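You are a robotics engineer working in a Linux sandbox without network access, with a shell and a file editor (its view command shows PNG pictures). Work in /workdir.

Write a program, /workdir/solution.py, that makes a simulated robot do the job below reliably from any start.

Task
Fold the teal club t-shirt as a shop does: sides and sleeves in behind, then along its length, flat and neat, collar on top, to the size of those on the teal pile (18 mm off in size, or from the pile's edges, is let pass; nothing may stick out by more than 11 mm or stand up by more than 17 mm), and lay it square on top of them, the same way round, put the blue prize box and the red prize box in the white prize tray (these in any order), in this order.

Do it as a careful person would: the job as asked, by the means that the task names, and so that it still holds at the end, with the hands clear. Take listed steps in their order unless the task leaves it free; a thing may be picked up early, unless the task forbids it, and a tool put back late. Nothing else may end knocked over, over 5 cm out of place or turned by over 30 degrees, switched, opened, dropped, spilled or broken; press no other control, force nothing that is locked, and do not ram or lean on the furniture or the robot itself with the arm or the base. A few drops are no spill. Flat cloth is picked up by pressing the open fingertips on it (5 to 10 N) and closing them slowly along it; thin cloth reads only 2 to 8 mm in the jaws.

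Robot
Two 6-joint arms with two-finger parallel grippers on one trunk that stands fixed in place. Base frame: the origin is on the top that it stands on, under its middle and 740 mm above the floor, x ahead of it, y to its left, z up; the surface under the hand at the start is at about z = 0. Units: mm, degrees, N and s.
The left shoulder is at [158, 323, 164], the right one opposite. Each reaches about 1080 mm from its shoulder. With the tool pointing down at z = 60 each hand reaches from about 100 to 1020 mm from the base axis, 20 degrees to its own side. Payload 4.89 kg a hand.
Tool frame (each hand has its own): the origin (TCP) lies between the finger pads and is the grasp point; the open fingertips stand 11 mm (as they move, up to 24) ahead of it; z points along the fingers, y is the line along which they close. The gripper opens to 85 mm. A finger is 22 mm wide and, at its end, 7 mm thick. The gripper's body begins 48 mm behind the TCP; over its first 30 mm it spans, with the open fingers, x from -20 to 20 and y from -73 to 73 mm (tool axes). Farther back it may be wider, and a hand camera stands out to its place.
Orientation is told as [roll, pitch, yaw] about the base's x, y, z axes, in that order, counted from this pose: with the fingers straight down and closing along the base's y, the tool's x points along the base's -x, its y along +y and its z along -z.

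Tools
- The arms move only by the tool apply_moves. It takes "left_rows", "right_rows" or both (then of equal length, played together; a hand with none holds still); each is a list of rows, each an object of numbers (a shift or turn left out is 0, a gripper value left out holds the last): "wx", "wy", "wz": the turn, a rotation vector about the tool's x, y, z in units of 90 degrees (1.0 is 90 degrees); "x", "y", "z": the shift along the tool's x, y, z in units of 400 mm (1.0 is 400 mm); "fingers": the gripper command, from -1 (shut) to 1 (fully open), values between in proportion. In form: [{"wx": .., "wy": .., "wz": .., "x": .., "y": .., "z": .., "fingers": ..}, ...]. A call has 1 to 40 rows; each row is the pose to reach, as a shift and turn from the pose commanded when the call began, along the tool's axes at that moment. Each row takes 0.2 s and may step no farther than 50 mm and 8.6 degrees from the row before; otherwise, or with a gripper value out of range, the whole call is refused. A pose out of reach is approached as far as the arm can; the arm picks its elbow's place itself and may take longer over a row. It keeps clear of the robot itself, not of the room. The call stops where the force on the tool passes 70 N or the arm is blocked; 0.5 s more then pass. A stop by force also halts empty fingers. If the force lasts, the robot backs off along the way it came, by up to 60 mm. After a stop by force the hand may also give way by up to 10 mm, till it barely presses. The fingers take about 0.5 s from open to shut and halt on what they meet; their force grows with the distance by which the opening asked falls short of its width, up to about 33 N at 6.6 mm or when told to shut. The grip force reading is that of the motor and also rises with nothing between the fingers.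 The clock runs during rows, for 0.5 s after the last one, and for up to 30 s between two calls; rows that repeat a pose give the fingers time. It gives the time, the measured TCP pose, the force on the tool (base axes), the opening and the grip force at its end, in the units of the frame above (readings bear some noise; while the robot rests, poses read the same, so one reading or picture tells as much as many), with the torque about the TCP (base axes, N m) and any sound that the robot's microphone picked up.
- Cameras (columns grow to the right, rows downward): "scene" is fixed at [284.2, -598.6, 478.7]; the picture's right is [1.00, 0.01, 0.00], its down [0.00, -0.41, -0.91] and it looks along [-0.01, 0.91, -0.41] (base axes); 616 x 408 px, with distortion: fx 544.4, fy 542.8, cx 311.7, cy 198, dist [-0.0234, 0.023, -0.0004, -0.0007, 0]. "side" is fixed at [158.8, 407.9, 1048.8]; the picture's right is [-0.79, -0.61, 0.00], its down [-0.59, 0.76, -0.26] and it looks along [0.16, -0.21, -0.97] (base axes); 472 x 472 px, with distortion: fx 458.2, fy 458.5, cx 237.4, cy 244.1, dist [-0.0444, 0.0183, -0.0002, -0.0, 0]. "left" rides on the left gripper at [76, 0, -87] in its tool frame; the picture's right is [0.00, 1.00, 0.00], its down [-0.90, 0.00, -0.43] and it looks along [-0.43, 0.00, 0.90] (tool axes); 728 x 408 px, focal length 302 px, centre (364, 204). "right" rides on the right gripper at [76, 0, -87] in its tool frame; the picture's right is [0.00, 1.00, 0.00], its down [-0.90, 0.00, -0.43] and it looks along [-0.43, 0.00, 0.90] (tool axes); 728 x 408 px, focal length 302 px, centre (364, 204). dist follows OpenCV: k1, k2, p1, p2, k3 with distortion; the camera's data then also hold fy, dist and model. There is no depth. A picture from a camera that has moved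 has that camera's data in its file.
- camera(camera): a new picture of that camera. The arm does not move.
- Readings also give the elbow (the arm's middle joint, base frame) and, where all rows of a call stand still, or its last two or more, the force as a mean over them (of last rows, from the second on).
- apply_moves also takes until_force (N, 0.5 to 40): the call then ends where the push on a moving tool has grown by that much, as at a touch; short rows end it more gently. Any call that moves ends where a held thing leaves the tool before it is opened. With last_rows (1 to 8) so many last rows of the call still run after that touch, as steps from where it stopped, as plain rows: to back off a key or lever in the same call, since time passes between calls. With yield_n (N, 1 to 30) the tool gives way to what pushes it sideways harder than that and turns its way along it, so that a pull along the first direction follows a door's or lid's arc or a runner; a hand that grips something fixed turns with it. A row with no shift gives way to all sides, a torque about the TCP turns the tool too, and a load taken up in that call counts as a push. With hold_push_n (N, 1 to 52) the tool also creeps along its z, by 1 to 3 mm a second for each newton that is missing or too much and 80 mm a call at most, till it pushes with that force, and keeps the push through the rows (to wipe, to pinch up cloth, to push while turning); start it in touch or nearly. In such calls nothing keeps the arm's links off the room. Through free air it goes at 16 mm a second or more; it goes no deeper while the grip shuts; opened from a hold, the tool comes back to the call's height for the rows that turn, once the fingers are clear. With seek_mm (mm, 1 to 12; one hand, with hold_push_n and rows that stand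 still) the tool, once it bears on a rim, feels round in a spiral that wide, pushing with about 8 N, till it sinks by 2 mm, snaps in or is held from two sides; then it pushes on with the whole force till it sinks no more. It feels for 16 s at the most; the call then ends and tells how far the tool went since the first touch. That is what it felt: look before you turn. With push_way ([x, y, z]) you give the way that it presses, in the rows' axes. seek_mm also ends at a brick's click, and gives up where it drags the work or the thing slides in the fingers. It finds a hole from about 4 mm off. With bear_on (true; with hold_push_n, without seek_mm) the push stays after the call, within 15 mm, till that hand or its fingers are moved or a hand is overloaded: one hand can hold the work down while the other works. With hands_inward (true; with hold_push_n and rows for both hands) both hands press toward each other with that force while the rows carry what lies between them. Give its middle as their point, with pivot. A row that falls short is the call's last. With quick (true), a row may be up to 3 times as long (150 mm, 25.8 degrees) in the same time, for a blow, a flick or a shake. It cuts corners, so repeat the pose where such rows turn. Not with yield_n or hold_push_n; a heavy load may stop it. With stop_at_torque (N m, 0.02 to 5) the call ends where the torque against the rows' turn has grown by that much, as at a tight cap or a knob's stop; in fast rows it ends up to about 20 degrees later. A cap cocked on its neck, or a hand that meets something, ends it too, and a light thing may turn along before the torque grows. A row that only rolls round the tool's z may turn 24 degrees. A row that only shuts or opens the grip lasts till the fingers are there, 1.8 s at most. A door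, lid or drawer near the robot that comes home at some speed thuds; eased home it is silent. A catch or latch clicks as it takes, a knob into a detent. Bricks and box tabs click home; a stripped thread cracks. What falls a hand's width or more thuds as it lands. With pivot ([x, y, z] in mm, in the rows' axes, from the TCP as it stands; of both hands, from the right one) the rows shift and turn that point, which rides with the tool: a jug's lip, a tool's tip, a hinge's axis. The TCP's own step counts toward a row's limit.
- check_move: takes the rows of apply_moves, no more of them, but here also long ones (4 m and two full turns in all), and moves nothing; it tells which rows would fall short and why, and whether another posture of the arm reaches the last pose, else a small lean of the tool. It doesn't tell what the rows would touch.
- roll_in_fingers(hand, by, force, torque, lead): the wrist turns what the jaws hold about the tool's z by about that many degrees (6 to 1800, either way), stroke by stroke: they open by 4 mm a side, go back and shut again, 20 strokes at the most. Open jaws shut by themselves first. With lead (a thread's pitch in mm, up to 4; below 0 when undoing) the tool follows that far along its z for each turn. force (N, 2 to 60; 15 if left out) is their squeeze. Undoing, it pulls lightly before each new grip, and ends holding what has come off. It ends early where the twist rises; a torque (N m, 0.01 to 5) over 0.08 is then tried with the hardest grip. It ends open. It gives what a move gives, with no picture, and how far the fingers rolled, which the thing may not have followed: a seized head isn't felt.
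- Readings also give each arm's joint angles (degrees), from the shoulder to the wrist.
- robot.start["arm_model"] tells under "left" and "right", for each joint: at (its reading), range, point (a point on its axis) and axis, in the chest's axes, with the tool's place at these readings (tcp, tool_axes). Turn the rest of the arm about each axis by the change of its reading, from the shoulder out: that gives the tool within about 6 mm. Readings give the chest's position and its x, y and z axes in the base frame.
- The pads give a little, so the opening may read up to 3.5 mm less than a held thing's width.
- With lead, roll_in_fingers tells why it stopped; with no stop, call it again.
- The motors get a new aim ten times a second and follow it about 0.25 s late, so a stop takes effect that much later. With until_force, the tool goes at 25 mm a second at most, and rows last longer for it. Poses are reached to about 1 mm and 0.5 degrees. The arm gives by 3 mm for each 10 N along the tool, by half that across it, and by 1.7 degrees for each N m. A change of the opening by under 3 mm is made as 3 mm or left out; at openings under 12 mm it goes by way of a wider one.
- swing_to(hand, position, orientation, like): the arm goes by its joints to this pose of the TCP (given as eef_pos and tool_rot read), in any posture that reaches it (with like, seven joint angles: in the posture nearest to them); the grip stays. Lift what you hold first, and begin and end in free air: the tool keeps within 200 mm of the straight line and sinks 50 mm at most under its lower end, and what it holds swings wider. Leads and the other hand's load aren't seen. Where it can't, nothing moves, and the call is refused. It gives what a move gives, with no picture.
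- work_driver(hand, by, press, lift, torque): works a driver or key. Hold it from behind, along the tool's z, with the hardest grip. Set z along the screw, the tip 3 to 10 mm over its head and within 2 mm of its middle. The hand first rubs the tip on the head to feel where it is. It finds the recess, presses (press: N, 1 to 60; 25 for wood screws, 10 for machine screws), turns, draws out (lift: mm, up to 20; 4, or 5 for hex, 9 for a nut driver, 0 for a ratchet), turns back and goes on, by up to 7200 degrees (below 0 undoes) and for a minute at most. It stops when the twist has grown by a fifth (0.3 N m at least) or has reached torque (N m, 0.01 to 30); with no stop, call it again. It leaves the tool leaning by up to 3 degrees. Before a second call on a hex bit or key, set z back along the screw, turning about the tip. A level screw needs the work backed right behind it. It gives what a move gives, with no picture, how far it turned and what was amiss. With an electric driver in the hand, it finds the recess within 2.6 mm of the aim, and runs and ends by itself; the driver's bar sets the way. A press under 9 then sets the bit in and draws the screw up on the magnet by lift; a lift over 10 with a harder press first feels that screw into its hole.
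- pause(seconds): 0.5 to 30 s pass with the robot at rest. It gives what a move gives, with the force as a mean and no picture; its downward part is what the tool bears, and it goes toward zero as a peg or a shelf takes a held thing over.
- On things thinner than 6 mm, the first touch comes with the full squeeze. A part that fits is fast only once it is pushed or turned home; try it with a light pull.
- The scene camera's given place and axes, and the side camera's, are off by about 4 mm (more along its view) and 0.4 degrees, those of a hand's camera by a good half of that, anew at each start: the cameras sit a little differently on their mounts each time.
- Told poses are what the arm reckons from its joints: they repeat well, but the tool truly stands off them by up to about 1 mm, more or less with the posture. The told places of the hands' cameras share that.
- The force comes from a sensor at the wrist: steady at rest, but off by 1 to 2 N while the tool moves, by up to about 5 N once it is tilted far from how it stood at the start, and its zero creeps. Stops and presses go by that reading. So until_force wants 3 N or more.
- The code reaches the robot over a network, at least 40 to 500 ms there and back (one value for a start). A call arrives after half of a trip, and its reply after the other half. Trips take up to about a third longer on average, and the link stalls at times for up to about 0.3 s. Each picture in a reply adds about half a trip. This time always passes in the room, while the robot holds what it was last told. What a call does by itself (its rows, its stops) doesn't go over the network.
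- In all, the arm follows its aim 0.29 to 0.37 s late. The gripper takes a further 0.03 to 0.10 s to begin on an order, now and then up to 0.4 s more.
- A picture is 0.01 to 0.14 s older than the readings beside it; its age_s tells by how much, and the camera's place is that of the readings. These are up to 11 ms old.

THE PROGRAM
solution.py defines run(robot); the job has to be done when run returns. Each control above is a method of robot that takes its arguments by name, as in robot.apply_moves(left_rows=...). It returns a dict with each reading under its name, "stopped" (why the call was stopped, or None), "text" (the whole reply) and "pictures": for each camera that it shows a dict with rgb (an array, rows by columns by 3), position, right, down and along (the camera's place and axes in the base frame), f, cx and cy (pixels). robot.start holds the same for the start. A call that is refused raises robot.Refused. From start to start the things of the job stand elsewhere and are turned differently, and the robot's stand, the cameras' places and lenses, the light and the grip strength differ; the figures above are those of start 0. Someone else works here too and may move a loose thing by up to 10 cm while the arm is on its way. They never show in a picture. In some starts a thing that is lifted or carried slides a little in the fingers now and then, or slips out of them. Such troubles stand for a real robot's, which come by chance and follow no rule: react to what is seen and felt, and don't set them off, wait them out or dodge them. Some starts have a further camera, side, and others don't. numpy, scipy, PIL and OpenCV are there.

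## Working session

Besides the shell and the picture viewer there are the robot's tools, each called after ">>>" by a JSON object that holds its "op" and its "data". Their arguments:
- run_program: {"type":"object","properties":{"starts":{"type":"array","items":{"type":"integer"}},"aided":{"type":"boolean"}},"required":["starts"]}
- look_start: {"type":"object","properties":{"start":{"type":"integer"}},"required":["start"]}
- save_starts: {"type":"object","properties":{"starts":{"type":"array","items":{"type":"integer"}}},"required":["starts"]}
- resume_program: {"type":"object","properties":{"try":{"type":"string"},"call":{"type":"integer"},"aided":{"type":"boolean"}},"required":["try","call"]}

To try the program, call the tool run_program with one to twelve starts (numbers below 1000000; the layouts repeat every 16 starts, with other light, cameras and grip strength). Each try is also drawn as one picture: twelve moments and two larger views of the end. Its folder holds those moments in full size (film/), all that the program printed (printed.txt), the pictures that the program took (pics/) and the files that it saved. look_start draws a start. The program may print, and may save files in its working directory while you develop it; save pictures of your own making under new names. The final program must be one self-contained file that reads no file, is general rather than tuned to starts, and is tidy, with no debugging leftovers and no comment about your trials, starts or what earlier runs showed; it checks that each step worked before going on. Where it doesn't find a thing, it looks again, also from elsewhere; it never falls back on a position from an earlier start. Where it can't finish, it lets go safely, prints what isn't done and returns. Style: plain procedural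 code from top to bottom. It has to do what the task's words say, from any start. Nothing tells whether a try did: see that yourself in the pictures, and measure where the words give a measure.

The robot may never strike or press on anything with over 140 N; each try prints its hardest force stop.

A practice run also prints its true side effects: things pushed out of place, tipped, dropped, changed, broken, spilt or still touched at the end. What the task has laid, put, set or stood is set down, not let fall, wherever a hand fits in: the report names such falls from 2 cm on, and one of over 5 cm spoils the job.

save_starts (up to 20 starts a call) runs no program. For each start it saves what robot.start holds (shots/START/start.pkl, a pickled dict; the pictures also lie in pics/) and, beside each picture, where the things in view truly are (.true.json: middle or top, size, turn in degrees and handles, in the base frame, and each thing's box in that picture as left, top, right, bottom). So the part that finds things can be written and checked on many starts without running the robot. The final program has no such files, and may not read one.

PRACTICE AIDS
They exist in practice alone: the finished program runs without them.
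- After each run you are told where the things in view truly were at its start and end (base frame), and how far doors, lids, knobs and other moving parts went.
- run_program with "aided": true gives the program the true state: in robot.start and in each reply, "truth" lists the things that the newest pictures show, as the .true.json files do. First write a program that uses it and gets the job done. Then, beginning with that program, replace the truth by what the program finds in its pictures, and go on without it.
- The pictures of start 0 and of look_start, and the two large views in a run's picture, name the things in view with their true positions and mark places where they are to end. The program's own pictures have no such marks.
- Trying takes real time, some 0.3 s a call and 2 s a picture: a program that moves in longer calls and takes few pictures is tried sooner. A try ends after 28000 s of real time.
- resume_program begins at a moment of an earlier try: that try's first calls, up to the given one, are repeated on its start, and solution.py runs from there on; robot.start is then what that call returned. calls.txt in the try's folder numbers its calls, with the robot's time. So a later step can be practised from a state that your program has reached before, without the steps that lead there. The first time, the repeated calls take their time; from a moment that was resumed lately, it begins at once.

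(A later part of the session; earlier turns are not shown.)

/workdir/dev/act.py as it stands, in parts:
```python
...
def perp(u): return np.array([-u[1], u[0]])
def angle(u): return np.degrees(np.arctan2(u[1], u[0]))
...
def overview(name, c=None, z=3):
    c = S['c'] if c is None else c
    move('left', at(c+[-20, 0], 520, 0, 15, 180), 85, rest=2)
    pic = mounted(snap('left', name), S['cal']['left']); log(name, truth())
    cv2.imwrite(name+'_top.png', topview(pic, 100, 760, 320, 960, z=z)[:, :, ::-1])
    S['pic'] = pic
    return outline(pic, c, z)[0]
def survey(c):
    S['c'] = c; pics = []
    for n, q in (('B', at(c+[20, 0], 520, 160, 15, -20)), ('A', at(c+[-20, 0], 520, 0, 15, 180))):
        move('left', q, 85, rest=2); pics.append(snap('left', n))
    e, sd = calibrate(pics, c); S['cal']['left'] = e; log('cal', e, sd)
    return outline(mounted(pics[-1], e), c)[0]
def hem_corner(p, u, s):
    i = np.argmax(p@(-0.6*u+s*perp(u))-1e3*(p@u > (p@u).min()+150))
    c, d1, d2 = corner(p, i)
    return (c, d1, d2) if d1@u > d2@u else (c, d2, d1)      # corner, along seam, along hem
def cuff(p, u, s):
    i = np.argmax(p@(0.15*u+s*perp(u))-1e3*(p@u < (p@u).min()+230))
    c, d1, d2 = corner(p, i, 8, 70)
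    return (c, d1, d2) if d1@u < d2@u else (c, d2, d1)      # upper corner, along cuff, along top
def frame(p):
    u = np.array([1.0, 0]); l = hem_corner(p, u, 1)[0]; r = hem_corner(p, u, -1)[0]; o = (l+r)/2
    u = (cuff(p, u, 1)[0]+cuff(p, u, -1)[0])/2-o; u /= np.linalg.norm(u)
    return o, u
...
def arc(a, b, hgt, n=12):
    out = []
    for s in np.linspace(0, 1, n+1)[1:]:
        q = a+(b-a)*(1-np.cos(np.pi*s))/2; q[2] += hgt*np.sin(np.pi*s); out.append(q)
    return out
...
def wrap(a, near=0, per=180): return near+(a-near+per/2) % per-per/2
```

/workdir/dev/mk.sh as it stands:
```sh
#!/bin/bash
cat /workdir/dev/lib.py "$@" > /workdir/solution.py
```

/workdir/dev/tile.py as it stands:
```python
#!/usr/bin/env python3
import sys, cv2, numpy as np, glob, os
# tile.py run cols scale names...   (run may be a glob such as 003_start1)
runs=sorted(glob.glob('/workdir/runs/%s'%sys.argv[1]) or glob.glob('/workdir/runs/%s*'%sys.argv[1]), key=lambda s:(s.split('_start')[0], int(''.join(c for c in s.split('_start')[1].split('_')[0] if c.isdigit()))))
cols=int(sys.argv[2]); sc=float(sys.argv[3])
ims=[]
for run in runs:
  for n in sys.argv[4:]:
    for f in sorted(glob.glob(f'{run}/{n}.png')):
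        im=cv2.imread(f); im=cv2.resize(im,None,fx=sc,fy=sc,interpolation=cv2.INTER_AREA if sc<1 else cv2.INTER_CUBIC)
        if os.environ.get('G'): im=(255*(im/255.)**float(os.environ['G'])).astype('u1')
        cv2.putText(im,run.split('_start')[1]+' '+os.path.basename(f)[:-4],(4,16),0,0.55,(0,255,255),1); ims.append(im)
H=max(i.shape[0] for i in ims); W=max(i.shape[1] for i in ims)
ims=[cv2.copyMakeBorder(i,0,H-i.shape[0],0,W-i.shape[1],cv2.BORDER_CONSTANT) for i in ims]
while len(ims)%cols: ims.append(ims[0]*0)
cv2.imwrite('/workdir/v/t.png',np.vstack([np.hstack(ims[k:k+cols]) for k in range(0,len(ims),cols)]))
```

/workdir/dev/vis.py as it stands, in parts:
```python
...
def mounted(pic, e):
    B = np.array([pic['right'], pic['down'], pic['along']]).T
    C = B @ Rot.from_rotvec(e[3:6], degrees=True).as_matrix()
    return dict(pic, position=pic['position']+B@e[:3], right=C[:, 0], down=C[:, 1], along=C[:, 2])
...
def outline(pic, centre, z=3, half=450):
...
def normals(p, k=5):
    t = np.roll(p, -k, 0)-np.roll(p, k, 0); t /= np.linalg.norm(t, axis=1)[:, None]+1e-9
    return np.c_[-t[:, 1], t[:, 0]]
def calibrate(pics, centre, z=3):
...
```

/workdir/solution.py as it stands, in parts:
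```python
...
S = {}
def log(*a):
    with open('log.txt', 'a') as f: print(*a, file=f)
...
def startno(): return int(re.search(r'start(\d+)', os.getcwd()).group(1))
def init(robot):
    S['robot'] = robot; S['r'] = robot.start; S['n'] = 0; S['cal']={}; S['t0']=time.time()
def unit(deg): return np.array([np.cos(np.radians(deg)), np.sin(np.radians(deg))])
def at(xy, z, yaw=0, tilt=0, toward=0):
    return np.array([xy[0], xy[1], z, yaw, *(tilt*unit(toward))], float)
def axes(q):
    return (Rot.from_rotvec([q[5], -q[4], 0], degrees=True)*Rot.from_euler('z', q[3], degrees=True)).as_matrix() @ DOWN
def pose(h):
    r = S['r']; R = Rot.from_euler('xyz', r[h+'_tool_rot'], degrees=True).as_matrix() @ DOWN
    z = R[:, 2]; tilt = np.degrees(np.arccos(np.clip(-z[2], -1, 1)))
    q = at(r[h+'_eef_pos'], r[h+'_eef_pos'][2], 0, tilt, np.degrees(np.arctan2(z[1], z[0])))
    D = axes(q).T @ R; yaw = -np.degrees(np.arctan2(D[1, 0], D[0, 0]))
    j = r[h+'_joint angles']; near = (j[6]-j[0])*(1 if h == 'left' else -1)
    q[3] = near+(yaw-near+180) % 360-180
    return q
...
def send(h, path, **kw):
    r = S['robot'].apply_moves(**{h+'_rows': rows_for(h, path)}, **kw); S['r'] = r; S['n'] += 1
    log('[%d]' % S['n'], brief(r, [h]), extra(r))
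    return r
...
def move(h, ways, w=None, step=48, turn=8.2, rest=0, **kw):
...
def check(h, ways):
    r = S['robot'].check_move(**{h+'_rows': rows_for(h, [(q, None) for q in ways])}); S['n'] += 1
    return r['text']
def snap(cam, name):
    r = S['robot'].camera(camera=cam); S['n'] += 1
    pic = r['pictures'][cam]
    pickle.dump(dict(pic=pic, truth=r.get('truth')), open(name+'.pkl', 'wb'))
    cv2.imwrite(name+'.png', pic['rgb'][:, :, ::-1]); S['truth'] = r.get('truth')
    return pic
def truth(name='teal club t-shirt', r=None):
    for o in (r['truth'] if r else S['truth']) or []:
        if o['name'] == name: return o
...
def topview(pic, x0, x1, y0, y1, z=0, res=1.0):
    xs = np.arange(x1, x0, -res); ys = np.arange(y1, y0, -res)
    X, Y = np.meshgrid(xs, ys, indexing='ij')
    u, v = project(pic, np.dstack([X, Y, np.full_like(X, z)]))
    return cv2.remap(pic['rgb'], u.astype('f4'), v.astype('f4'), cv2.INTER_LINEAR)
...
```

```bash
cd /workdir/dev; cat > act2.py <<'EOF'
def rot2(deg): u=unit(deg); return np.array([u,perp(u)]).T
def local(p,f): return (p-f[:2])@rot2(f[2])
def world(f,a,b): return f[:2]+rot2(f[2])@np.array([a,b],float)
def track(p,f,keep):
    T=S['shape']; k=keep(T[:,0],T[:,1]); N=normals(T)[k][::3]; T=T[k][::3]; tree=cKDTree(p); f=f.copy()
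    for reach in (40,20,10,6,4):
        W=f[:2]+T@rot2(f[2]).T; d,i=tree.query(W); m=d<reach
        f=least_squares(lambda g:((local(p[i[m]],g)-T[m])*N[m]).sum(1),f,loss='soft_l1').x
    return f
def profile(p,f):
    L=local(p,f); out=[]
    for a in (15,60,120,180,240,300,360,420,450):
        k=abs(L[:,0]-a)<3
        if k.any(): out.append('%d:%.0f/%.0f'%(a,L[k,1].max(),L[k,1].min()))
    return ' '.join(out)+' a %.0f..%.0f'%(L[:,0].min(),L[:,0].max())
def reachable(h,ways): return 'every row is in reach' in check(h,ways)
def nip(h,q,w=22,force=7,n=5):
    a=q.copy(); a[2]+=50
    move(h,[a,q],w)
    q=pose(h); down=axes(q).T@[0,0,-1.0]
    r=send(h,[(q,w)]*n+[(q,0)]*2,hold_push_n=force,push_way=[float(x) for x in down])
    return r[h+'_width']
def let_go(h,w,*shifts):
    q=pose(h); send(h,[(q,w)]*2); ways=[]
    for s in shifts:
        a=q.copy(); a[:3]+=s; ways.append(a)
    a=ways[-1].copy(); a[2]+=60
    move(h,ways+[a],w,step=25)
def hem_op(p,f,s,b_end,wipe,z_end=32):
    u=unit(f[2]); v=perp(u); c,e1,e2=hem_corner(p,u,s); n=perp(e1)*np.sign(perp(e1)@e2)
    yaw=wrap(angle(e1),0 if s>0 else 180)
    if s<0: move('left',at((340,570),200,yaw),22)
    for a,t in ((14,0),(14,15),(14,25),(14,32),(25,32),(35,32),(45,32),(60,32)):
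        q=at(c+e1*a+n*9,31+t/15,yaw,t,f[2]+180); e=at(world(f,a,s*b_end),z_end+t/15,wrap(f[2],yaw),t,f[2]+180)
        up=q.copy(); up[2]+=50; m=q.copy(); m[2]-=7
        if reachable('left',[up,m]+arc(q,e,50,4)): break
    log('hem',s,c,a,t,nip('left',q))
    move('left',arc(pose('left'),e,50,10),step=30)
    snap('left','hold%d'%S['n'])
    let_go('left',24,np.r_[-s*v*wipe[0],wipe[1]])
def sleeve_op(p,f,s,al=0.5,ex=0,z_end=28):
    u=unit(f[2]); Y=f[2]; c,e1,e2=cuff(p,u,s); n=perp(e1)*np.sign(perp(e1)@e2)
    g=c+e1*117*(1-al)+n*9; yaw=wrap(angle(e1),Y)
    q=np.array([281,219])+al*np.array([101,59])-9*np.array([-0.5,0.866])
    log('cuff',c,yaw,nip('left',at(g,31,yaw)))
    move('left',arc(pose('left'),at(world(f,q[0],s*(215-q[1]-ex)),z_end,Y-s*30,50,Y+s*90),95),step=30)
    let_go('left',24,-25*axes(pose('left'))[:,2])
def look(name,f,keep):
    p=overview(name); f=track(p,f,keep); log('frame',f.round(1),profile(p,f)); return p,f
EOF
cat > e9.py <<'EOF'
def run(robot):
    init(robot); k={0:0,7:1,5:2,12:3}[startno()%16]
    c=np.array(truth(r=robot.start)['centre'][:2])
    move('left',at((330,750),400,0),85)
    move('right',at((150,190),330,0,25,180),85,rest=2); snap('right','pile')
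    pile=max((o for o in S['truth'] if o['name'].startswith('folded')),key=lambda o:o['centre'][2]); log(pile)
    move('right',at((450,-250),300,0))
    p=survey(c); o,u=frame(p); f=np.r_[o,angle(u)]; S['shape']=local(p,f); log('frame',f)
    b_end,wipe=[(50,(0,20)),(55,(20,12)),(55,(25,6)),(60,(30,3))][k]
    hem_op(p,f,1,b_end,wipe); p,f=look('l1',f,lambda a,b:b<60)
    sleeve_op(p,f,1); p,f=look('l2',f,lambda a,b:b<60)
    hem_op(p,f,-1,b_end,wipe); p,f=look('l3',f,lambda a,b:(abs(b)<80))
    sleeve_op(p,f,-1,z_end=32); p,f=look('l4',f,lambda a,b:(abs(b)<80))
    snap('scene','s4')
    L=local(p,f); mid=lambda a:(lambda k:(L[k,1].max()+L[k,1].min())/2)(abs(L[:,0]-a)<3)
    a0=np.median(L[(abs(L[:,1]-mid(20))<15)&(L[:,0]<60),0]); Y=f[2]
    move('left',at((330,640),200,Y+90),22)
    for t in (0,10,20):
        q=at(world(f,a0+9,mid(20)),31,Y+90,t,-90); up=q.copy(); up[2]+=50
        if reachable('left',[up,q]): break
    log('half',t,nip('left',q))
    e=at(world(f,485,mid(440)),42,Y+90,10,Y+180)
    move('left',arc(pose('left'),e,[170,130,200,150][k],18),step=45)
    snap('left','hold%d'%S['n']); snap('scene','s5')
    let_go('left',24,np.r_[unit(Y)*12,12])
    p,f=look('l5',f,lambda a,b:(abs(b)<80)&(a>900)) if 0 else (overview('l5'),f)
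    log(profile(p,f)); snap('scene','s6')
    L=local(p,f); a0=np.median(L[(abs(L[:,1]-mid(300))<15)&(L[:,0]<350),0])
    w,ins,t=[(40,8,0),(40,12,10),(50,12,10),(40,6,25)][k]
    move('left',at(world(f,a0,0),200,Y+90),w)
    tip=world(f,a0+ins,mid(300))
    q=at(tip-unit(Y)*23*np.sin(np.radians(t)),23*np.cos(np.radians(t))+(w/2+7)*np.sin(np.radians(t))+(12 if t==0 else 6),Y+90,t,Y)
    log('pick',nip('left',q,w,n=6)); snap('left','pick')
    g=pose('left'); up=at(g[:2]+unit(Y)*110,330,Y+90)
    move('left',[at(g[:2]+unit(Y)*15,130,Y+90),up],step=35,rest=1); snap('scene','s7')
    PY=pile['yaw']+90; pf=np.r_[pile['centre'][:2],PY]
    move('left',[at((470,400),340,0),at(world(pf,200,0),325,PY-90)],step=40,turn=7,rest=2); snap('scene','s8'); snap('right','r8')
    P=lambda a,z,t:at(world(pf,a,0),z,PY-90,t,PY)
    move('left',[P(140,300,0),P(90,270,5),P(20,205,20),P(-50,140,40),P(-100,95,55),P(-128,74,60)],step=25,turn=5,rest=1); snap('scene','s9'); snap('left','lay')
    let_go('left',36,np.r_[-unit(PY)*35,8])
    move('left',[at((100,170),300,-90,10,90),at((330,200),340,-90),at((430,400),340,0),at((330,750),400,0)])
    move('right',at((150,190),330,0,25,180),85,rest=2); pic=snap('right','end'); log(truth())
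    cv2.imwrite('l6_top.png',topview(pic,-200,460,-120,520,z=55)[:,:,::-1]); snap('scene','s10')
EOF
./mk.sh vis.py act.py act2.py e9.py; python3 -m pyflakes ../solution.py 2>/dev/null | head; python3 - <<'EOF'
import sys,pickle,numpy as np
exec(open('/workdir/solution.py').read())
import os; os.chdir('/tmp')
d='/workdir/runs/007_start32/'
A=pickle.load(open(d+'A.pkl','rb'))['pic'];B=pickle.load(open(d+'B.pkl','rb'))['pic']
c=np.array([449,625.]); e,_=calibrate([B,A],c); p=outline(mounted(A,e),c)[0]
o,u=frame(p); f=np.r_[o,angle(u)]; S['shape']=local(p,f); print(f)
for n in ('l1','l2'):
    p=outline(mounted(pickle.load(open(d+n+'.pkl','rb'))['pic'],e),c)[0]
    f=track(p,f,lambda a,b:b<60); print(f,profile(p,f), track(p,f,lambda a,b:abs(b)<80))
EOF
```

```text
[ 1.91325485e+02  6.25979351e+02 -1.05065400e-01]
[187.42412657 634.4499937   -0.88929565] 15:76/-178 60:82/-179 120:87/-180 180:103/-180 240:123/-180 300:228/-234 360:219/-272 420:161/-211 450:121/-158 a -4..490 [185.59355597 622.10936009   0.87948973]
[ 1.85967344e+02  6.30914423e+02 -1.03073037e-01] 15:77/-177 60:84/-178 120:89/-180 180:95/-181 240:98/-180 300:100/-233 360:99/-270 420:105/-213 450:107/-157 a -0..490 [189.41777888 636.98440345   0.81644398]
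```

```bash
cd /workdir/dev; python3 - <<'EOF'
s=open('act2.py').read()
s=s.replace("log('frame',f.round(1),profile(p,f)); return p,f","log('frame',f.round(1),profile(p,f)); S['shape']=local(p,f); return p,f")
open('act2.py','w').write(s)
s=open('e9.py').read()
s=s.replace("look('l3',f,lambda a,b:(abs(b)<80))","look('l3',f,lambda a,b:b>-50)").replace("look('l4',f,lambda a,b:(abs(b)<80))","look('l4',f,lambda a,b:b>-50)")
s=s.replace("""    p,f=look('l5',f,lambda a,b:(abs(b)<80)&(a>900)) if 0 else (overview('l5'),f)\n""","    p=overview('l5')\n")
open('e9.py','w').write(s)
EOF
./mk.sh vis.py act.py act2.py e9.py; python3 -c "
import ast;ast.parse(open('/workdir/solution.py').read())"
```

```text
(no output)
```

>>> {"op": "run_program", "data": {"starts": [0,7,5,12], "aided": true}}

```text
start 0: the program ran to its end; ended at 144 s after 77 calls; force stops 0; side effects: none; picture: runs/011_start0/film.png
truly, at the start (base frame, mm): teal club t-shirt middle [449.0, 625.0, 2.0], its own corners (two of the hem, then the upper outer ends) [[189.0, 443.0, 2.0], [189.0, 807.0, 3.0], [576.0, 900.0, 3.0], [576.0, 350.0, 3.0]], the middle of its top edge [673.0, 625.0, 2.0], 100% lying open; blue prize box middle [432.0, 4.0, 20.0], turned -105.0 degrees; prize tray top [310.0, 220.0, 4.0], turned -90.0 degrees; red prize box middle [351.0, 26.0, 20.0], turned -105.0 degrees; prize board middle [391.0, 15.0, 4.0], turned -105.0 degrees; white prize tray middle [310.0, 220.0, 18.0], turned -90.0 degrees; folded club t-shirt middle [84.0, 201.0, 31.0], turned -93.0 degrees; folded club t-shirt middle [93.0, 201.0, 10.0], turned -96.0 degrees
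truly, at the end (base frame, mm): teal club t-shirt middle [435.0, 629.0, 7.0], its own corners (two of the hem, then the upper outer ends) [[188.0, 581.0, 13.0], [191.0, 673.0, 12.0], [564.0, 591.0, 6.0], [567.0, 651.0, 13.0]], the middle of its top edge [654.0, 624.0, 2.0], 56% lying open; blue prize box middle [432.0, 4.0, 20.0], turned -105.0 degrees; prize tray top [310.0, 220.0, 4.0], turned -90.0 degrees; red prize box middle [351.0, 26.0, 20.0], turned -105.0 degrees; folded club t-shirt middle [84.0, 201.0, 31.0], turned -93.0 degrees; folded club t-shirt middle [93.0, 201.0, 10.0], turned -96.0 degrees; white prize tray middle [310.0, 220.0, 18.0], turned -90.0 degrees; prize board middle [391.0, 15.0, 4.0], turned -105.0 degrees

start 7: the program ran to its end; ended at 169 s after 80 calls; force stops 0; side effects: none; picture: runs/011_start7/film.png
truly, at the start (base frame, mm): teal club t-shirt middle [403.0, 659.0, 2.0], its own corners (two of the hem, then the upper outer ends) [[139.0, 483.0, 2.0], [148.0, 847.0, 3.0], [537.0, 930.0, 3.0], [523.0, 381.0, 3.0]], the middle of its top edge [627.0, 653.0, 2.0], 100% lying open; blue prize box middle [344.0, 56.0, 20.0], turned -62.0 degrees; prize tray top [260.0, 220.0, 4.0], turned -90.0 degrees; red prize box middle [270.0, 16.0, 20.0], turned -62.0 degrees; prize board middle [307.0, 36.0, 4.0], turned -62.0 degrees; white prize tray middle [260.0, 220.0, 18.0], turned -90.0 degrees
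truly, at the end (base frame, mm): teal club t-shirt middle [155.0, 188.0, 45.0], its own corners (two of the hem, then the upper outer ends) [[40.0, 178.0, 45.0], [79.0, 153.0, 46.0], [260.0, 223.0, 17.0], [269.0, 198.0, 5.0]], the middle of its top edge [317.0, 197.0, 8.0], 34% lying open; blue prize box middle [344.0, 56.0, 20.0], turned -62.0 degrees; prize tray top [228.0, 215.0, 4.0], turned -95.0 degrees; red prize box middle [270.0, 16.0, 20.0], turned -62.0 degrees; folded club t-shirt middle [32.0, 177.0, 31.0], turned -87.0 degrees; white prize tray middle [228.0, 215.0, 18.0], turned -95.0 degrees; folded club t-shirt middle [42.0, 183.0, 10.0], turned -90.0 degrees; prize board middle [307.0, 36.0, 4.0], turned -62.0 degrees

start 5: the program ran to its end; ended at 151 s after 80 calls; force stops 0; side effects: none; picture: runs/011_start5/film.png
truly, at the start (base frame, mm): teal club t-shirt middle [412.0, 650.0, 2.0], its own corners (two of the hem, then the upper outer ends) [[144.0, 479.0, 2.0], [161.0, 843.0, 3.0], [551.0, 918.0, 3.0], [526.0, 370.0, 3.0]], the middle of its top edge [636.0, 639.0, 2.0], 100% lying open; blue prize box middle [369.0, 58.0, 20.0], turned 28.0 degrees; prize tray top [309.0, 217.0, 4.0], turned -89.0 degrees; red prize box middle [409.0, -16.0, 20.0], turned 28.0 degrees; prize board middle [389.0, 21.0, 4.0], turned 28.0 degrees; white prize tray middle [309.0, 217.0, 18.0], turned -89.0 degrees
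truly, at the end (base frame, mm): teal club t-shirt middle [59.0, 196.0, 61.0], its own corners (two of the hem, then the upper outer ends) [[193.0, 252.0, 59.0], [184.0, 146.0, 67.0], [67.0, 230.0, 84.0], [50.0, 215.0, 54.0]], the middle of its top edge [163.0, 212.0, 65.0], 23% lying open; blue prize box middle [369.0, 58.0, 20.0], turned 28.0 degrees; prize tray top [309.0, 217.0, 4.0], turned -89.0 degrees; red prize box middle [409.0, -16.0, 20.0], turned 28.0 degrees; folded club t-shirt middle [86.0, 196.0, 31.0], turned -90.0 degrees; folded club t-shirt middle [95.0, 200.0, 10.0], turned -92.0 degrees; white prize tray middle [309.0, 217.0, 18.0], turned -89.0 degrees; prize board middle [389.0, 21.0, 4.0], turned 28.0 degrees

start 12: the program ran to its end; ended at 161 s after 78 calls; force stops 0; side effects: none; picture: runs/011_start12/film.png
truly, at the start (base frame, mm): teal club t-shirt middle [430.0, 664.0, 2.0], its own corners (two of the hem, then the upper outer ends) [[169.0, 483.0, 2.0], [172.0, 848.0, 3.0], [559.0, 937.0, 3.0], [555.0, 389.0, 3.0]], the middle of its top edge [654.0, 662.0, 2.0], 100% lying open; blue prize box middle [348.0, 63.0, 20.0], turned -17.0 degrees; prize tray top [310.0, 224.0, 4.0], turned -87.0 degrees; red prize box middle [323.0, -17.0, 20.0], turned -17.0 degrees; prize board middle [336.0, 23.0, 4.0], turned -17.0 degrees; white prize tray middle [310.0, 224.0, 18.0], turned -87.0 degrees
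truly, at the end (base frame, mm): teal club t-shirt middle [202.0, 273.0, 46.0], its own corners (two of the hem, then the upper outer ends) [[127.0, 207.0, 52.0], [89.0, 196.0, 45.0], [262.0, 304.0, 47.0], [299.0, 343.0, 31.0]], the middle of its top edge [351.0, 362.0, 2.0], 35% lying open; blue prize box middle [348.0, 63.0, 20.0], turned -17.0 degrees; prize tray top [310.0, 224.0, 4.0], turned -87.0 degrees; red prize box middle [323.0, -17.0, 20.0], turned -17.0 degrees; folded club t-shirt middle [82.0, 218.0, 31.0], turned -88.0 degrees; folded club t-shirt middle [91.0, 224.0, 10.0], turned -90.0 degrees; white prize tray middle [310.0, 224.0, 18.0], turned -87.0 degrees; prize board middle [336.0, 23.0, 4.0], turned -17.0 degrees
```

```bash
cd /workdir/dev; G=0.7 ./tile.py '011' 5 0.6 'l[1-5]_top'; for s in 0 5; do cut -c1-300 ../runs/011_start$s/log.txt | sed 's/corners.*top_z/top_z/'; done
```

```text
[1] t=1.7 real=2 l q=[329.6, 749.4, 400.4, -0.0, 0.2, -0.1] F=[0.0, 0.2, -0.3] w=85.2 g=0.1 
[2] t=3.6 real=4 r q=[158.3, 185.0, 329.3, 0.1, -23.8, -0.1] F=[0.2, 0.8, -0.1] w=85.2 g=0.1 right hand out of reach, approached as far as the arm can: row 6 (row 6: the arm would meet the other arm; short by 10.0 mm and 1.0 degrees)
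{'name': 'folded club t-shirt', 'centre': [84.0, 201.0, 31.0], 'size': [215.0, 244.0, 21.0], 'yaw': -93.0, 'tilt': 0, 'foot_top_z': [21.0, 41.0]}
[4] t=6.6 real=9 r q=[448.2, -250.9, 297.0, -0.3, -0.6, 0.2] F=[0.2, 0.7, -0.1] w=85.2 g=0.0 
[5] t=11.7 real=16 l q=[469.4, 625.7, 519.3, 159.8, 13.9, -5.2] F=[0.0, 1.1, 0.8] w=85.2 g=0.0 
[7] t=16.9 real=23 l q=[428.8, 624.7, 520.1, 0.2, -15.0, -0.1] F=[1.4, -1.0, -0.1] w=85.2 g=0.1 
cal [ 1.75112218 -0.58343374 -0.01358791 -0.04692679  0.25513924  0.02453798
  0.02765465] 0.4224156706028918
frame [1.93890115e+02 6.22368933e+02 3.75575330e-01]
[10] t=20.6 real=31 l q=[208.4, 790.8, 31.0, 1.4, 0.1, 0.0] F=[0.0, -0.1, 0.3] w=22.0 g=0.0 
[11] t=23.4 real=67 l q=[208.4, 791.0, 26.4, 1.4, 0.1, 0.1] F=[-0.4, 0.2, 7.2] w=1.6 g=32.7 
hem 1 [192.78022905 799.54656545] 14 0 1.6
[12] t=26.1 real=98 l q=[207.1, 671.7, 30.1, 0.3, -0.2, 0.1] F=[0.1, 0.5, 2.1] w=1.6 g=32.4 
[14] t=27.5 real=123 l q=[207.4, 671.8, 29.6, 0.3, -0.2, 0.1] F=[0.2, -1.0, 2.1] w=23.6 g=0.1 
[15] t=29.0 real=141 l q=[206.7, 671.5, 110.0, 0.3, 0.0, -0.1] F=[-0.2, -0.4, 0.0] w=23.6 g=0.0 
[16] t=32.1 real=146 l q=[429.0, 625.7, 519.9, 0.1, -14.9, 0.1] F=[0.5, -1.8, 0.0] w=85.2 g=0.1 
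l1 {'name': 'teal club t-shirt', 'centre': [438.0, 621.0, 4.0], 'top_z': 28.0, 'own_corners': [[181.0, 450.0, 2.0], [189.0, 693.0, 17.0], [529.0, 881.0, 2.0], [567.0, 356.0, 2.0]], 'lies_open': 0.93, 'ne
frame [186.8 629.7   0. ] 15:113/-177 60:116/-177 120:118/-178 180:117/-178 240:124/-178 300:221/-234 360:228/-271 420:168/-210 450:128/-153 a 0..488
[18] t=35.6 real=156 l q=[484.6, 833.9, 30.5, 46.0, -0.1, -0.1] F=[0.3, 0.1, 0.5] w=22.0 g=0.1 
[19] t=42.5 real=248 l q=[484.7, 834.5, 26.8, 46.0, 0.2, -0.1] F=[1.0, 0.1, 6.3] w=4.4 g=6.5 
cuff [519.42202736 882.60581421] 46.03587912541593 4.4
[20] t=46.8 real=322 l q=[522.5, 603.6, 25.9, -29.9, -0.1, 50.2] F=[-4.3, 1.2, 5.2] w=2.4 g=32.9 
[21] t=48.9 real=340 l q=[522.1, 603.7, 27.3, -29.8, -0.1, 50.4] F=[-4.3, -0.2, 2.5] w=25.2 g=0.1 
[22] t=50.4 real=352 l q=[523.1, 584.4, 98.9, -30.0, -0.5, 49.8] F=[-3.4, -0.4, -1.2] w=24.4 g=0.0 
[23] t=53.5 real=359 l q=[428.7, 625.3, 519.8, -0.4, -14.9, 0.2] F=[0.6, -0.6, -0.3] w=85.2 g=0.0 
l2 {'name': 'teal club t-shirt', 'centre': [440.0, 600.0, 4.0], 'top_z': 28.0, 'own_corners': [[180.0, 450.0, 2.0], [194.0, 681.0, 12.0], [569.0, 589.0, 8.0], [568.0, 357.0, 2.0]], 'lies_open': 0.8, 'nec
frame [1.852e+02 6.283e+02 3.000e-01] 15:111/-176 60:110/-177 120:109/-178 180:106/-178 240:103/-179 300:99/-234 360:100/-270 420:104/-208 450:106/-151 a -0..488
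[25] t=58.4 real=366 l q=[348.2, 574.3, 228.9, 163.0, -1.3, 0.1] F=[0.4, -0.2, 0.0] w=22.4 g=0.1 
[26] t=59.5 real=368 l q=[340.2, 570.7, 200.5, 178.9, 0.2, -0.1] F=[0.4, 0.0, 0.3] w=22.4 g=0.1 
[30] t=61.7 real=373 l q=[198.0, 461.1, 33.4, 179.0, -25.4, -0.2] F=[0.6, -2.1, -0.2] w=22.4 g=0.1 
[31] t=64.5 real=392 l q=[199.1, 460.9, 28.2, 179.1, -25.3, 0.0] F=[2.6, -2.5, 6.6] w=2.0 g=32.8 
hem -1 [185.38468113 452.9217981 ] 14 25 2.0
[32] t=67.2 real=415 l q=[199.1, 578.5, 31.8, 180.2, -25.0, -0.4] F=[1.2, -2.1, 0.5] w=2.0 g=32.4 
[34] t=68.6 real=429 l q=[199.2, 578.1, 30.7, 180.2, -25.0, -0.4] F=[1.3, -1.6, 0.3] w=24.0 g=0.0 
[35] t=70.1 real=437 l q=[198.9, 578.2, 112.2, 180.1, -24.9, -0.2] F=[1.2, -1.6, -0.7] w=24.0 g=0.0 
[36] t=75.0 real=443 l q=[409.3, 621.8, 484.1, 15.6, -15.9, 0.0] F=[0.6, -1.3, -0.8] w=84.8 g=0.0 
[37] t=76.4 real=445 l q=[428.3, 625.2, 520.2, 0.2, -15.1, -0.1] F=[0.8, -1.3, -0.7] w=85.2 g=0.0 
l3 {'name': 'teal club t-shirt', 'centre': [434.0, 605.0, 6.0], 'top_z': 28.0, 'own_corners': [[184.0, 570.0, 15.0], [191.0, 672.0, 12.0], [567.0, 588.0, 9.0], [527.0, 367.0, 2.0]], 'lies_open': 0.7, 
frame [184.2 621.7   1.4] 15:109/-107 60:110/-108 120:109/-110 180:106/-121 240:104/-143 300:100/-240 360:100/-237 420:101/-168 450:103/-121 a -2..484
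[39] t=80.0 real=453 l q=[484.8, 407.9, 31.4, -41.7, -0.1, 0.1] F=[0.4, 0.2, 0.0] w=22.0 g=0.1 
[40] t=82.6 real=518 l q=[484.8, 408.1, 26.8, -41.7, 0.2, -0.1] F=[1.8, -0.1, 6.5] w=2.4 g=33.0 
cuff [521.09975079 363.14287386] -41.638030116114 2.4
[41] t=86.9 real=571 l q=[519.1, 655.5, 28.9, 31.3, 1.3, -50.2] F=[2.9, 0.4, 3.7] w=2.0 g=33.8 
[42] t=88.2 real=582 l q=[519.2, 655.6, 29.7, 31.3, 1.2, -50.1] F=[2.5, -0.1, 6.1] w=24.8 g=0.0 
[43] t=89.7 real=596 l q=[518.9, 674.4, 104.5, 31.3, 1.3, -50.0] F=[3.2, 0.5, 2.8] w=24.0 g=0.0 
[44] t=92.6 real=602 l q=[430.8, 625.0, 520.8, 0.1, -15.3, 0.1] F=[0.4, -0.9, -0.8] w=85.2 g=0.1 
l4 {'name': 'teal club t-shirt', 'centre': [435.0, 629.0, 7.0], 'top_z': 37.0, 'own_corners': [[188.0, 581.0, 13.0], [191.0, 673.0, 12.0], [564.0, 591.0, 6.0], [567.0, 651.0, 13.0]], 'lies_open': 0.56, 
frame [183.5 622.4   1.4] 15:108/-104 60:109/-108 120:110/-109 180:105/-109 240:104/-105 300:101/-103 360:101/-102 420:100/-106 450:102/-105 a 0..482
[47] t=96.0 real=608 l q=[330.4, 640.0, 200.0, 91.2, 0.0, -0.1] F=[0.4, 0.1, 0.2] w=22.0 g=0.0 
[49] t=98.0 real=612 l q=[196.4, 623.5, 32.5, 91.6, -0.1, -0.0] F=[0.0, 0.2, 0.0] w=22.0 g=0.1 
[50] t=98.9 real=613 l q=[196.5, 623.5, 32.6, 91.6, -0.1, 0.1] F=[-0.2, -0.1, 0.1] w=22.0 g=0.0 left hand out of reach, approached as far as the arm can: row 1 (row 1: the arm would meet the robot's body; short by 0.0 mm and 0.0 degrees)
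half 0 22.0
[51] t=103.2 real=620 l q=[668.7, 632.2, 43.2, 91.4, -9.8, -0.4] F=[0.7, -1.2, 0.0] w=22.0 g=0.0 
[54] t=104.4 real=624 l q=[668.6, 632.1, 43.3, 91.4, -9.7, -0.4] F=[0.6, -1.0, 0.3] w=25.2 g=0.0 
[55] t=105.9 real=626 l q=[680.5, 632.3, 115.4, 91.4, -9.7, -0.3] F=[0.7, -0.6, -0.6] w=25.2 g=0.0 
[56] t=108.9 real=629 l q=[466.3, 625.2, 455.5, 13.6, -15.0, -0.8] F=[0.3, -1.4, -0.5] w=84.8 g=0.0 STOP stopped in row 12 (left hand): the arm was blocked (hand on something outside); the comman the left wrist leant on something, up to 74 N | hardest press of base, trunk or arm so far: 54 N | stops
l5 {'name': 'teal club t-shirt', 'centre': [435.0, 629.0, 7.0], 'top_z': 37.0, 'own_corners': [[188.0, 581.0, 13.0], [191.0, 673.0, 12.0], [564.0, 591.0, 6.0], [567.0, 651.0, 13.0]], 'lies_open': 0.56, 
15:109/-104 60:110/-107 120:110/-109 180:107/-109 240:105/-105 300:102/-103 360:102/-102 420:102/-105 450:103/-105 a 3..483
[59] t=112.0 real=635 l q=[186.3, 624.3, 200.2, 90.9, 0.4, 0.2] F=[0.1, 0.3, 0.1] w=39.6 g=0.0 the left wrist leant on something, up to 16 N | hardest press of base, trunk or arm so far: 54 N | stops so far: 1
[60] t=113.7 real=636 l q=[193.7, 621.9, 35.5, 91.3, -0.3, 0.1] F=[0.1, 0.2, 0.4] w=39.6 g=0.1 hardest press of base, trunk or arm so far: 54 N | stops so far: 1
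[61] t=114.6 real=637 l q=[193.7, 622.1, 34.5, 91.3, -0.3, -0.1] F=[0.1, -0.3, 0.0] w=39.6 g=0.0 left hand out of reach, approached as far as the arm can: row 1 (row 1: the arm would meet the robot's body; short by 0.0 mm and 0.0 degrees) | hardest press of base, trunk or arm so far: 54 N | stops so
pick 39.6
[63] t=117.6 real=642 l q=[303.9, 624.8, 330.4, 91.4, 0.1, -0.1] F=[0.4, -0.1, -0.1] w=39.6 g=0.1 hardest press of base, trunk or arm so far: 54 N | stops so far: 1
[65] t=123.4 real=650 l q=[323.4, 236.2, 327.2, -73.0, -0.0, 0.4] F=[0.4, 0.5, -0.2] w=39.6 g=0.0 hardest press of base, trunk or arm so far: 54 N | stops so far: 1
[66] t=125.0 real=652 l q=[284.3, 189.9, 324.9, -92.9, 0.1, -0.5] F=[0.3, -0.2, 0.5] w=39.6 g=0.1 hardest press of base, trunk or arm so far: 54 N | stops so far: 1
[69] t=130.1 real=661 l q=[-44.1, 209.1, 75.2, -93.2, 59.9, -2.9] F=[-1.9, 4.1, 4.2] w=39.6 g=0.0 hardest press of base, trunk or arm so far: 54 N | stops so far: 1
[72] t=131.4 real=664 l q=[-44.1, 209.1, 75.1, -93.2, 59.8, -2.9] F=[-2.1, 3.9, 4.3] w=35.6 g=0.1 hardest press of base, trunk or arm so far: 54 N | stops so far: 1
[73] t=133.1 real=666 l q=[-79.2, 211.7, 143.4, -93.2, 59.7, -2.9] F=[-2.2, 4.5, 3.7] w=35.6 g=0.1 hardest press of base, trunk or arm so far: 54 N | stops so far: 1
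[74] t=140.3 real=675 l q=[329.9, 749.5, 399.3, -0.2, 0.3, -0.2] F=[0.1, 0.0, -0.3] w=35.6 g=0.1 hardest press of base, trunk or arm so far: 54 N | stops so far: 1
[75] t=143.4 real=679 r q=[154.4, 182.9, 329.4, -0.0, -24.5, -0.3] F=[0.6, 1.7, 0.8] w=85.2 g=0.0 right hand out of reach, approached as far as the arm can: row 12 (row 12: the arm would meet the other arm; short by 8.0 mm and 0.0 degrees) | hardest press of base, trunk or arm so far: 54 N | stops s
{'name': 'teal club t-shirt', 'centre': [435.0, 629.0, 7.0], 'top_z': 37.0, 'own_corners': [[188.0, 581.0, 13.0], [191.0, 673.0, 12.0], [564.0, 591.0, 6.0], [567.0, 651.0, 13.0]], 'lies_open': 0.56, 'ne
[1] t=1.9 real=3 l q=[329.5, 750.1, 400.3, -0.0, 0.2, -0.1] F=[0.2, -0.4, -0.2] w=85.2 g=0.1 
[2] t=4.3 real=6 r q=[159.0, 186.5, 328.7, 0.0, -24.0, -0.1] F=[0.2, -0.5, -0.4] w=85.2 g=0.1 right hand out of reach, approached as far as the arm can: row 8 (row 8: the arm would meet the other arm; short by 11.0 mm and 1.0 degrees)
{'name': 'folded club t-shirt', 'centre': [86.0, 196.0, 31.0], 'size': [215.0, 244.0, 21.0], 'yaw': -90.0, 'tilt': 0, 'foot_top_z': [21.0, 41.0]}
[4] t=7.3 real=11 r q=[449.4, -250.7, 297.8, -0.1, -0.3, 0.3] F=[0.4, 0.4, 0.1] w=85.2 g=0.0 
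[5] t=12.4 real=18 l q=[432.3, 649.6, 519.6, 160.0, 14.1, -5.2] F=[0.2, 0.3, -0.6] w=85.2 g=0.0 
[7] t=17.6 real=26 l q=[391.4, 650.0, 519.9, 0.1, -15.0, 0.4] F=[-0.4, -0.2, 0.6] w=85.2 g=0.0 
cal [ 1.24121713  0.29520695  0.0602619  -0.0656358   0.09166052  0.00146006
  0.00726067] 0.4443939756707548
frame [154.35998359 660.14740389  -3.79742713]
[10] t=21.3 real=38 l q=[176.7, 827.5, 30.4, -2.8, -0.1, -0.4] F=[0.0, 0.1, 0.2] w=22.3 g=0.1 
[11] t=24.0 real=68 l q=[176.5, 827.9, 26.0, -2.8, -0.1, -0.2] F=[1.0, 0.3, 7.4] w=0.7 g=44.8 
hem 1 [162.19365127 838.63236319] 14 0 0.7
[12] t=26.7 real=106 l q=[172.9, 713.4, 29.1, -3.3, 0.0, 0.0] F=[0.3, -0.1, 1.2] w=0.7 g=45.1 
[14] t=28.1 real=132 l q=[172.8, 713.3, 29.2, -3.8, 0.0, 0.0] F=[0.2, -0.2, 1.2] w=23.5 g=0.0 
[15] t=29.9 real=153 l q=[171.2, 688.3, 95.0, -3.3, 0.0, 0.1] F=[0.5, 0.2, 0.1] w=24.0 g=0.0 
[16] t=33.2 real=159 l q=[391.0, 652.3, 520.6, 0.2, -14.9, -0.3] F=[-0.6, -0.1, 0.1] w=85.2 g=0.1 
l1 {'name': 'teal club t-shirt', 'centre': [405.0, 647.0, 4.0], 'top_z': 26.0, 'own_corners': [[138.0, 490.0, -1.0], [162.0, 735.0, 17.0], [514.0, 904.0, 2.0], [518.0, 373.0, 2.0]], 'lies_open': 0.94, 
frame [151.1 670.2  -4.8] 15:115/-179 60:115/-177 120:118/-176 180:122/-175 240:139/-174 300:235/-224 360:240/-259 420:178/-198 450:137/-155 a -4..492
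[18] t=36.7 real=167 l q=[468.2, 864.2, 31.2, 41.2, -0.2, 0.1] F=[0.2, 0.0, 0.8] w=22.1 g=0.1 
[19] t=43.6 real=234 l q=[468.4, 863.9, 25.8, 41.1, 0.2, 0.2] F=[1.9, -0.1, 6.6] w=4.1 g=12.0 
cuff [505.87385762 908.66362564] 41.18742742963019 4.1
[20] t=48.0 real=312 l q=[483.0, 616.3, 26.0, -34.9, 3.9, 49.9] F=[0.9, 1.6, 5.3] w=3.1 g=8.6 
[21] t=49.3 real=324 l q=[482.9, 616.2, 26.2, -35.0, 4.1, 49.8] F=[0.8, 1.4, 5.7] w=24.7 g=0.1 
[22] t=50.8 real=339 l q=[481.8, 597.4, 100.8, -35.0, 4.1, 49.7] F=[1.5, 1.1, 2.0] w=24.5 g=0.0 
[23] t=53.8 real=343 l q=[392.0, 648.7, 520.1, 0.3, -15.2, 0.1] F=[-0.7, -0.1, 0.3] w=84.7 g=0.2 
l2 {'name': 'teal club t-shirt', 'centre': [404.0, 625.0, 5.0], 'top_z': 31.0, 'own_corners': [[138.0, 490.0, -2.0], [165.0, 722.0, 19.0], [526.0, 603.0, 7.0], [519.0, 374.0, 2.0]], 'lies_open': 0.8, 'n
frame [149.8 669.4  -4.6] 15:109/-178 60:112/-177 120:112/-177 180:110/-176 240:109/-175 300:107/-223 360:107/-258 420:104/-199 450:102/-155 a -1..490
[25] t=58.9 real=351 l q=[343.3, 573.3, 214.4, 168.3, -0.6, 0.0] F=[-0.2, -0.1, 0.3] w=22.3 g=0.0 
[26] t=59.8 real=353 l q=[340.4, 570.0, 200.9, 176.1, -0.0, -0.1] F=[0.1, -0.1, 0.3] w=22.3 g=0.0 
[33] t=62.3 real=359 l q=[175.9, 498.3, 32.5, 176.2, -32.0, 2.3] F=[-1.2, -0.3, 1.0] w=22.3 g=0.1 
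[34] t=65.2 real=378 l q=[175.9, 498.5, 28.7, 176.3, -32.0, 2.3] F=[-1.3, -0.9, 5.1] w=0.0 g=41.1 
hem -1 [140.20318665 492.24870829] 35 32 0.0
[35] t=67.9 real=398 l q=[179.8, 611.2, 33.1, 175.7, -31.7, 2.5] F=[-1.2, -0.6, 2.0] w=0.0 g=40.7 
[37] t=69.3 real=415 l q=[179.8, 611.1, 33.1, 175.2, -31.7, 2.8] F=[-1.3, -0.2, 1.1] w=24.0 g=0.1 
[38] t=71.1 real=426 l q=[182.1, 636.0, 98.4, 175.7, -31.6, 2.6] F=[-1.2, -0.5, 0.6] w=24.0 g=0.0 
[39] t=76.0 real=432 l q=[383.3, 651.8, 500.3, 8.3, -15.7, -0.0] F=[-0.5, -0.2, 0.1] w=85.2 g=0.1 
[40] t=77.3 real=434 l q=[392.1, 649.9, 520.6, 0.2, -14.9, -0.1] F=[-0.8, -0.4, 0.0] w=85.2 g=0.1 
l3 {'name': 'teal club t-shirt', 'centre': [400.0, 631.0, 6.0], 'top_z': 30.0, 'own_corners': [[149.0, 611.0, 13.0], [165.0, 722.0, 19.0], [524.0, 602.0, 7.0], [481.0, 387.0, 2.0]], 'lies_open': 0.7, 'n
frame [149.7 670.7  -4.9] 15:108/-115 60:111/-116 120:113/-118 180:111/-119 240:110/-139 300:108/-223 360:108/-244 420:103/-171 450:100/-122 a -2..486
[42] t=80.9 real=440 l q=[433.2, 430.4, 30.8, -45.8, -0.2, -0.1] F=[0.1, -0.5, 0.0] w=22.1 g=0.1 
[43] t=83.2 real=480 l q=[434.5, 430.6, 25.6, -45.7, -0.3, 0.3] F=[1.1, 0.5, 7.9] w=1.7 g=44.7 
cuff [471.13103569 382.70538294] -45.595578120606 1.7
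[44] t=87.5 real=539 l q=[485.4, 666.6, 28.1, 25.0, -4.2, -50.3] F=[-1.7, -1.5, -0.1] w=1.7 g=45.0 
[45] t=88.9 real=554 l q=[485.4, 666.5, 28.8, 25.0, -4.2, -50.3] F=[-2.1, -1.5, 1.7] w=24.0 g=0.0 
[46] t=90.4 real=565 l q=[487.5, 686.2, 103.4, 25.1, -4.1, -50.2] F=[-1.3, -1.2, -1.3] w=23.5 g=0.1 
[47] t=93.3 real=569 l q=[392.2, 650.2, 520.2, -0.1, -15.3, 0.0] F=[-1.0, -0.4, 0.3] w=85.2 g=0.1 
l4 {'name': 'teal club t-shirt', 'centre': [401.0, 649.0, 8.0], 'top_z': 46.0, 'own_corners': [[151.0, 617.0, 14.0], [165.0, 722.0, 19.0], [520.0, 605.0, 7.0], [490.0, 629.0, 34.0]], 'lies_open': 0.58, '
frame [149.6 673.2  -5.3] 15:107/-113 60:109/-115 120:113/-116 180:112/-112 240:111/-107 300:109/-100 360:108/-101 420:101/-108 450:98/-100 a -1..486
[50] t=96.5 real=575 l q=[331.0, 640.1, 199.5, 84.6, 0.2, 0.1] F=[-0.1, -0.3, 0.2] w=22.1 g=0.1 
[52] t=98.7 real=580 l q=[159.5, 669.2, 31.5, 84.5, 0.2, 0.1] F=[0.2, 0.0, 0.2] w=22.1 g=0.1 
[53] t=101.8 real=604 l q=[159.7, 669.4, 25.8, 84.6, 0.2, 0.2] F=[1.2, -0.8, 9.1] w=2.4 g=44.6 
half 0 2.4
[54] t=106.2 real=643 l q=[632.5, 626.3, 37.8, 84.8, -10.1, 0.6] F=[-1.0, -0.5, 0.4] w=1.9 g=44.2 
[57] t=107.7 real=661 l q=[632.3, 626.5, 37.6, 84.8, -10.1, 0.5] F=[-0.4, -0.4, 0.4] w=24.0 g=0.1 
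[58] t=109.2 real=671 l q=[644.3, 625.2, 109.4, 84.8, -10.1, 0.5] F=[-0.5, -0.2, -0.1] w=24.0 g=0.1 
[59] t=112.5 real=675 l q=[392.6, 647.7, 520.8, 0.1, -15.0, 0.2] F=[-0.4, -0.5, -0.1] w=85.2 g=0.1 
l5 {'name': 'teal club t-shirt', 'centre': [505.0, 643.0, 14.0], 'top_z': 52.0, 'own_corners': [[626.0, 623.0, 2.0], [606.0, 648.0, 32.0], [514.0, 603.0, 5.0], [495.0, 627.0, 26.0]], 'lies_open': 0.27
300:112/-100 360:114/-105 420:103/-106 450:99/-98 a 258..493
[62] t=115.8 real=681 l q=[415.0, 648.7, 200.1, 84.8, -0.2, 0.0] F=[0.0, -0.1, 0.2] w=50.4 g=0.1 
[63] t=117.5 real=687 l q=[423.8, 654.6, 33.9, 84.4, 9.9, -1.2] F=[0.3, 0.0, 0.2] w=50.4 g=0.0 
[64] t=121.0 real=730 l q=[424.0, 655.7, 29.0, 84.5, 10.3, -0.9] F=[1.2, 1.2, 8.0] w=7.2 g=41.3 
pick 7.2
[66] t=124.0 real=776 l q=[534.1, 644.1, 325.9, 84.5, 0.1, 0.1] F=[-0.2, -0.4, -0.8] w=6.7 g=38.8 
[68] t=129.8 real=845 l q=[301.5, 211.3, 328.9, -82.9, -0.5, -0.2] F=[0.5, 0.2, -0.9] w=6.5 g=37.2 
[69] t=131.1 real=859 l q=[286.4, 195.5, 325.0, -89.9, 0.1, -0.1] F=[0.4, 0.2, -0.8] w=6.5 g=38.1 
[72] t=136.1 real=918 l q=[-41.2, 197.7, 73.4, -90.4, 59.8, -0.3] F=[2.5, 0.4, 0.2] w=6.0 g=36.3 
[75] t=137.6 real=937 l q=[-41.2, 197.7, 73.3, -90.3, 60.3, -0.3] F=[1.9, 0.5, -0.2] w=36.0 g=0.0 
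[76] t=139.4 real=947 l q=[-76.0, 197.7, 141.8, -90.5, 59.7, -0.4] F=[1.6, 0.5, -0.6] w=36.0 g=0.0 
[77] t=147.4 real=973 l q=[327.5, 750.0, 400.4, 0.2, -0.1, 0.2] F=[0.0, -0.2, 0.0] w=36.0 g=0.1 
[78] t=150.6 real=978 r q=[154.3, 182.5, 330.1, -0.1, -24.3, -0.2] F=[0.4, -0.9, 0.2] w=85.2 g=0.0 right hand out of reach, approached as far as the arm can: row 12 (row 12: the arm would meet the other arm; short by 8.0 mm and 0.0 degrees)
{'name': 'teal club t-shirt', 'centre': [59.0, 196.0, 61.0], 'top_z': 98.0, 'own_corners': [[193.0, 252.0, 59.0], [184.0, 146.0, 67.0], [67.0, 230.0, 84.0], [50.0, 215.0, 54.0]], 'lies_open': 0.23, 'n
```

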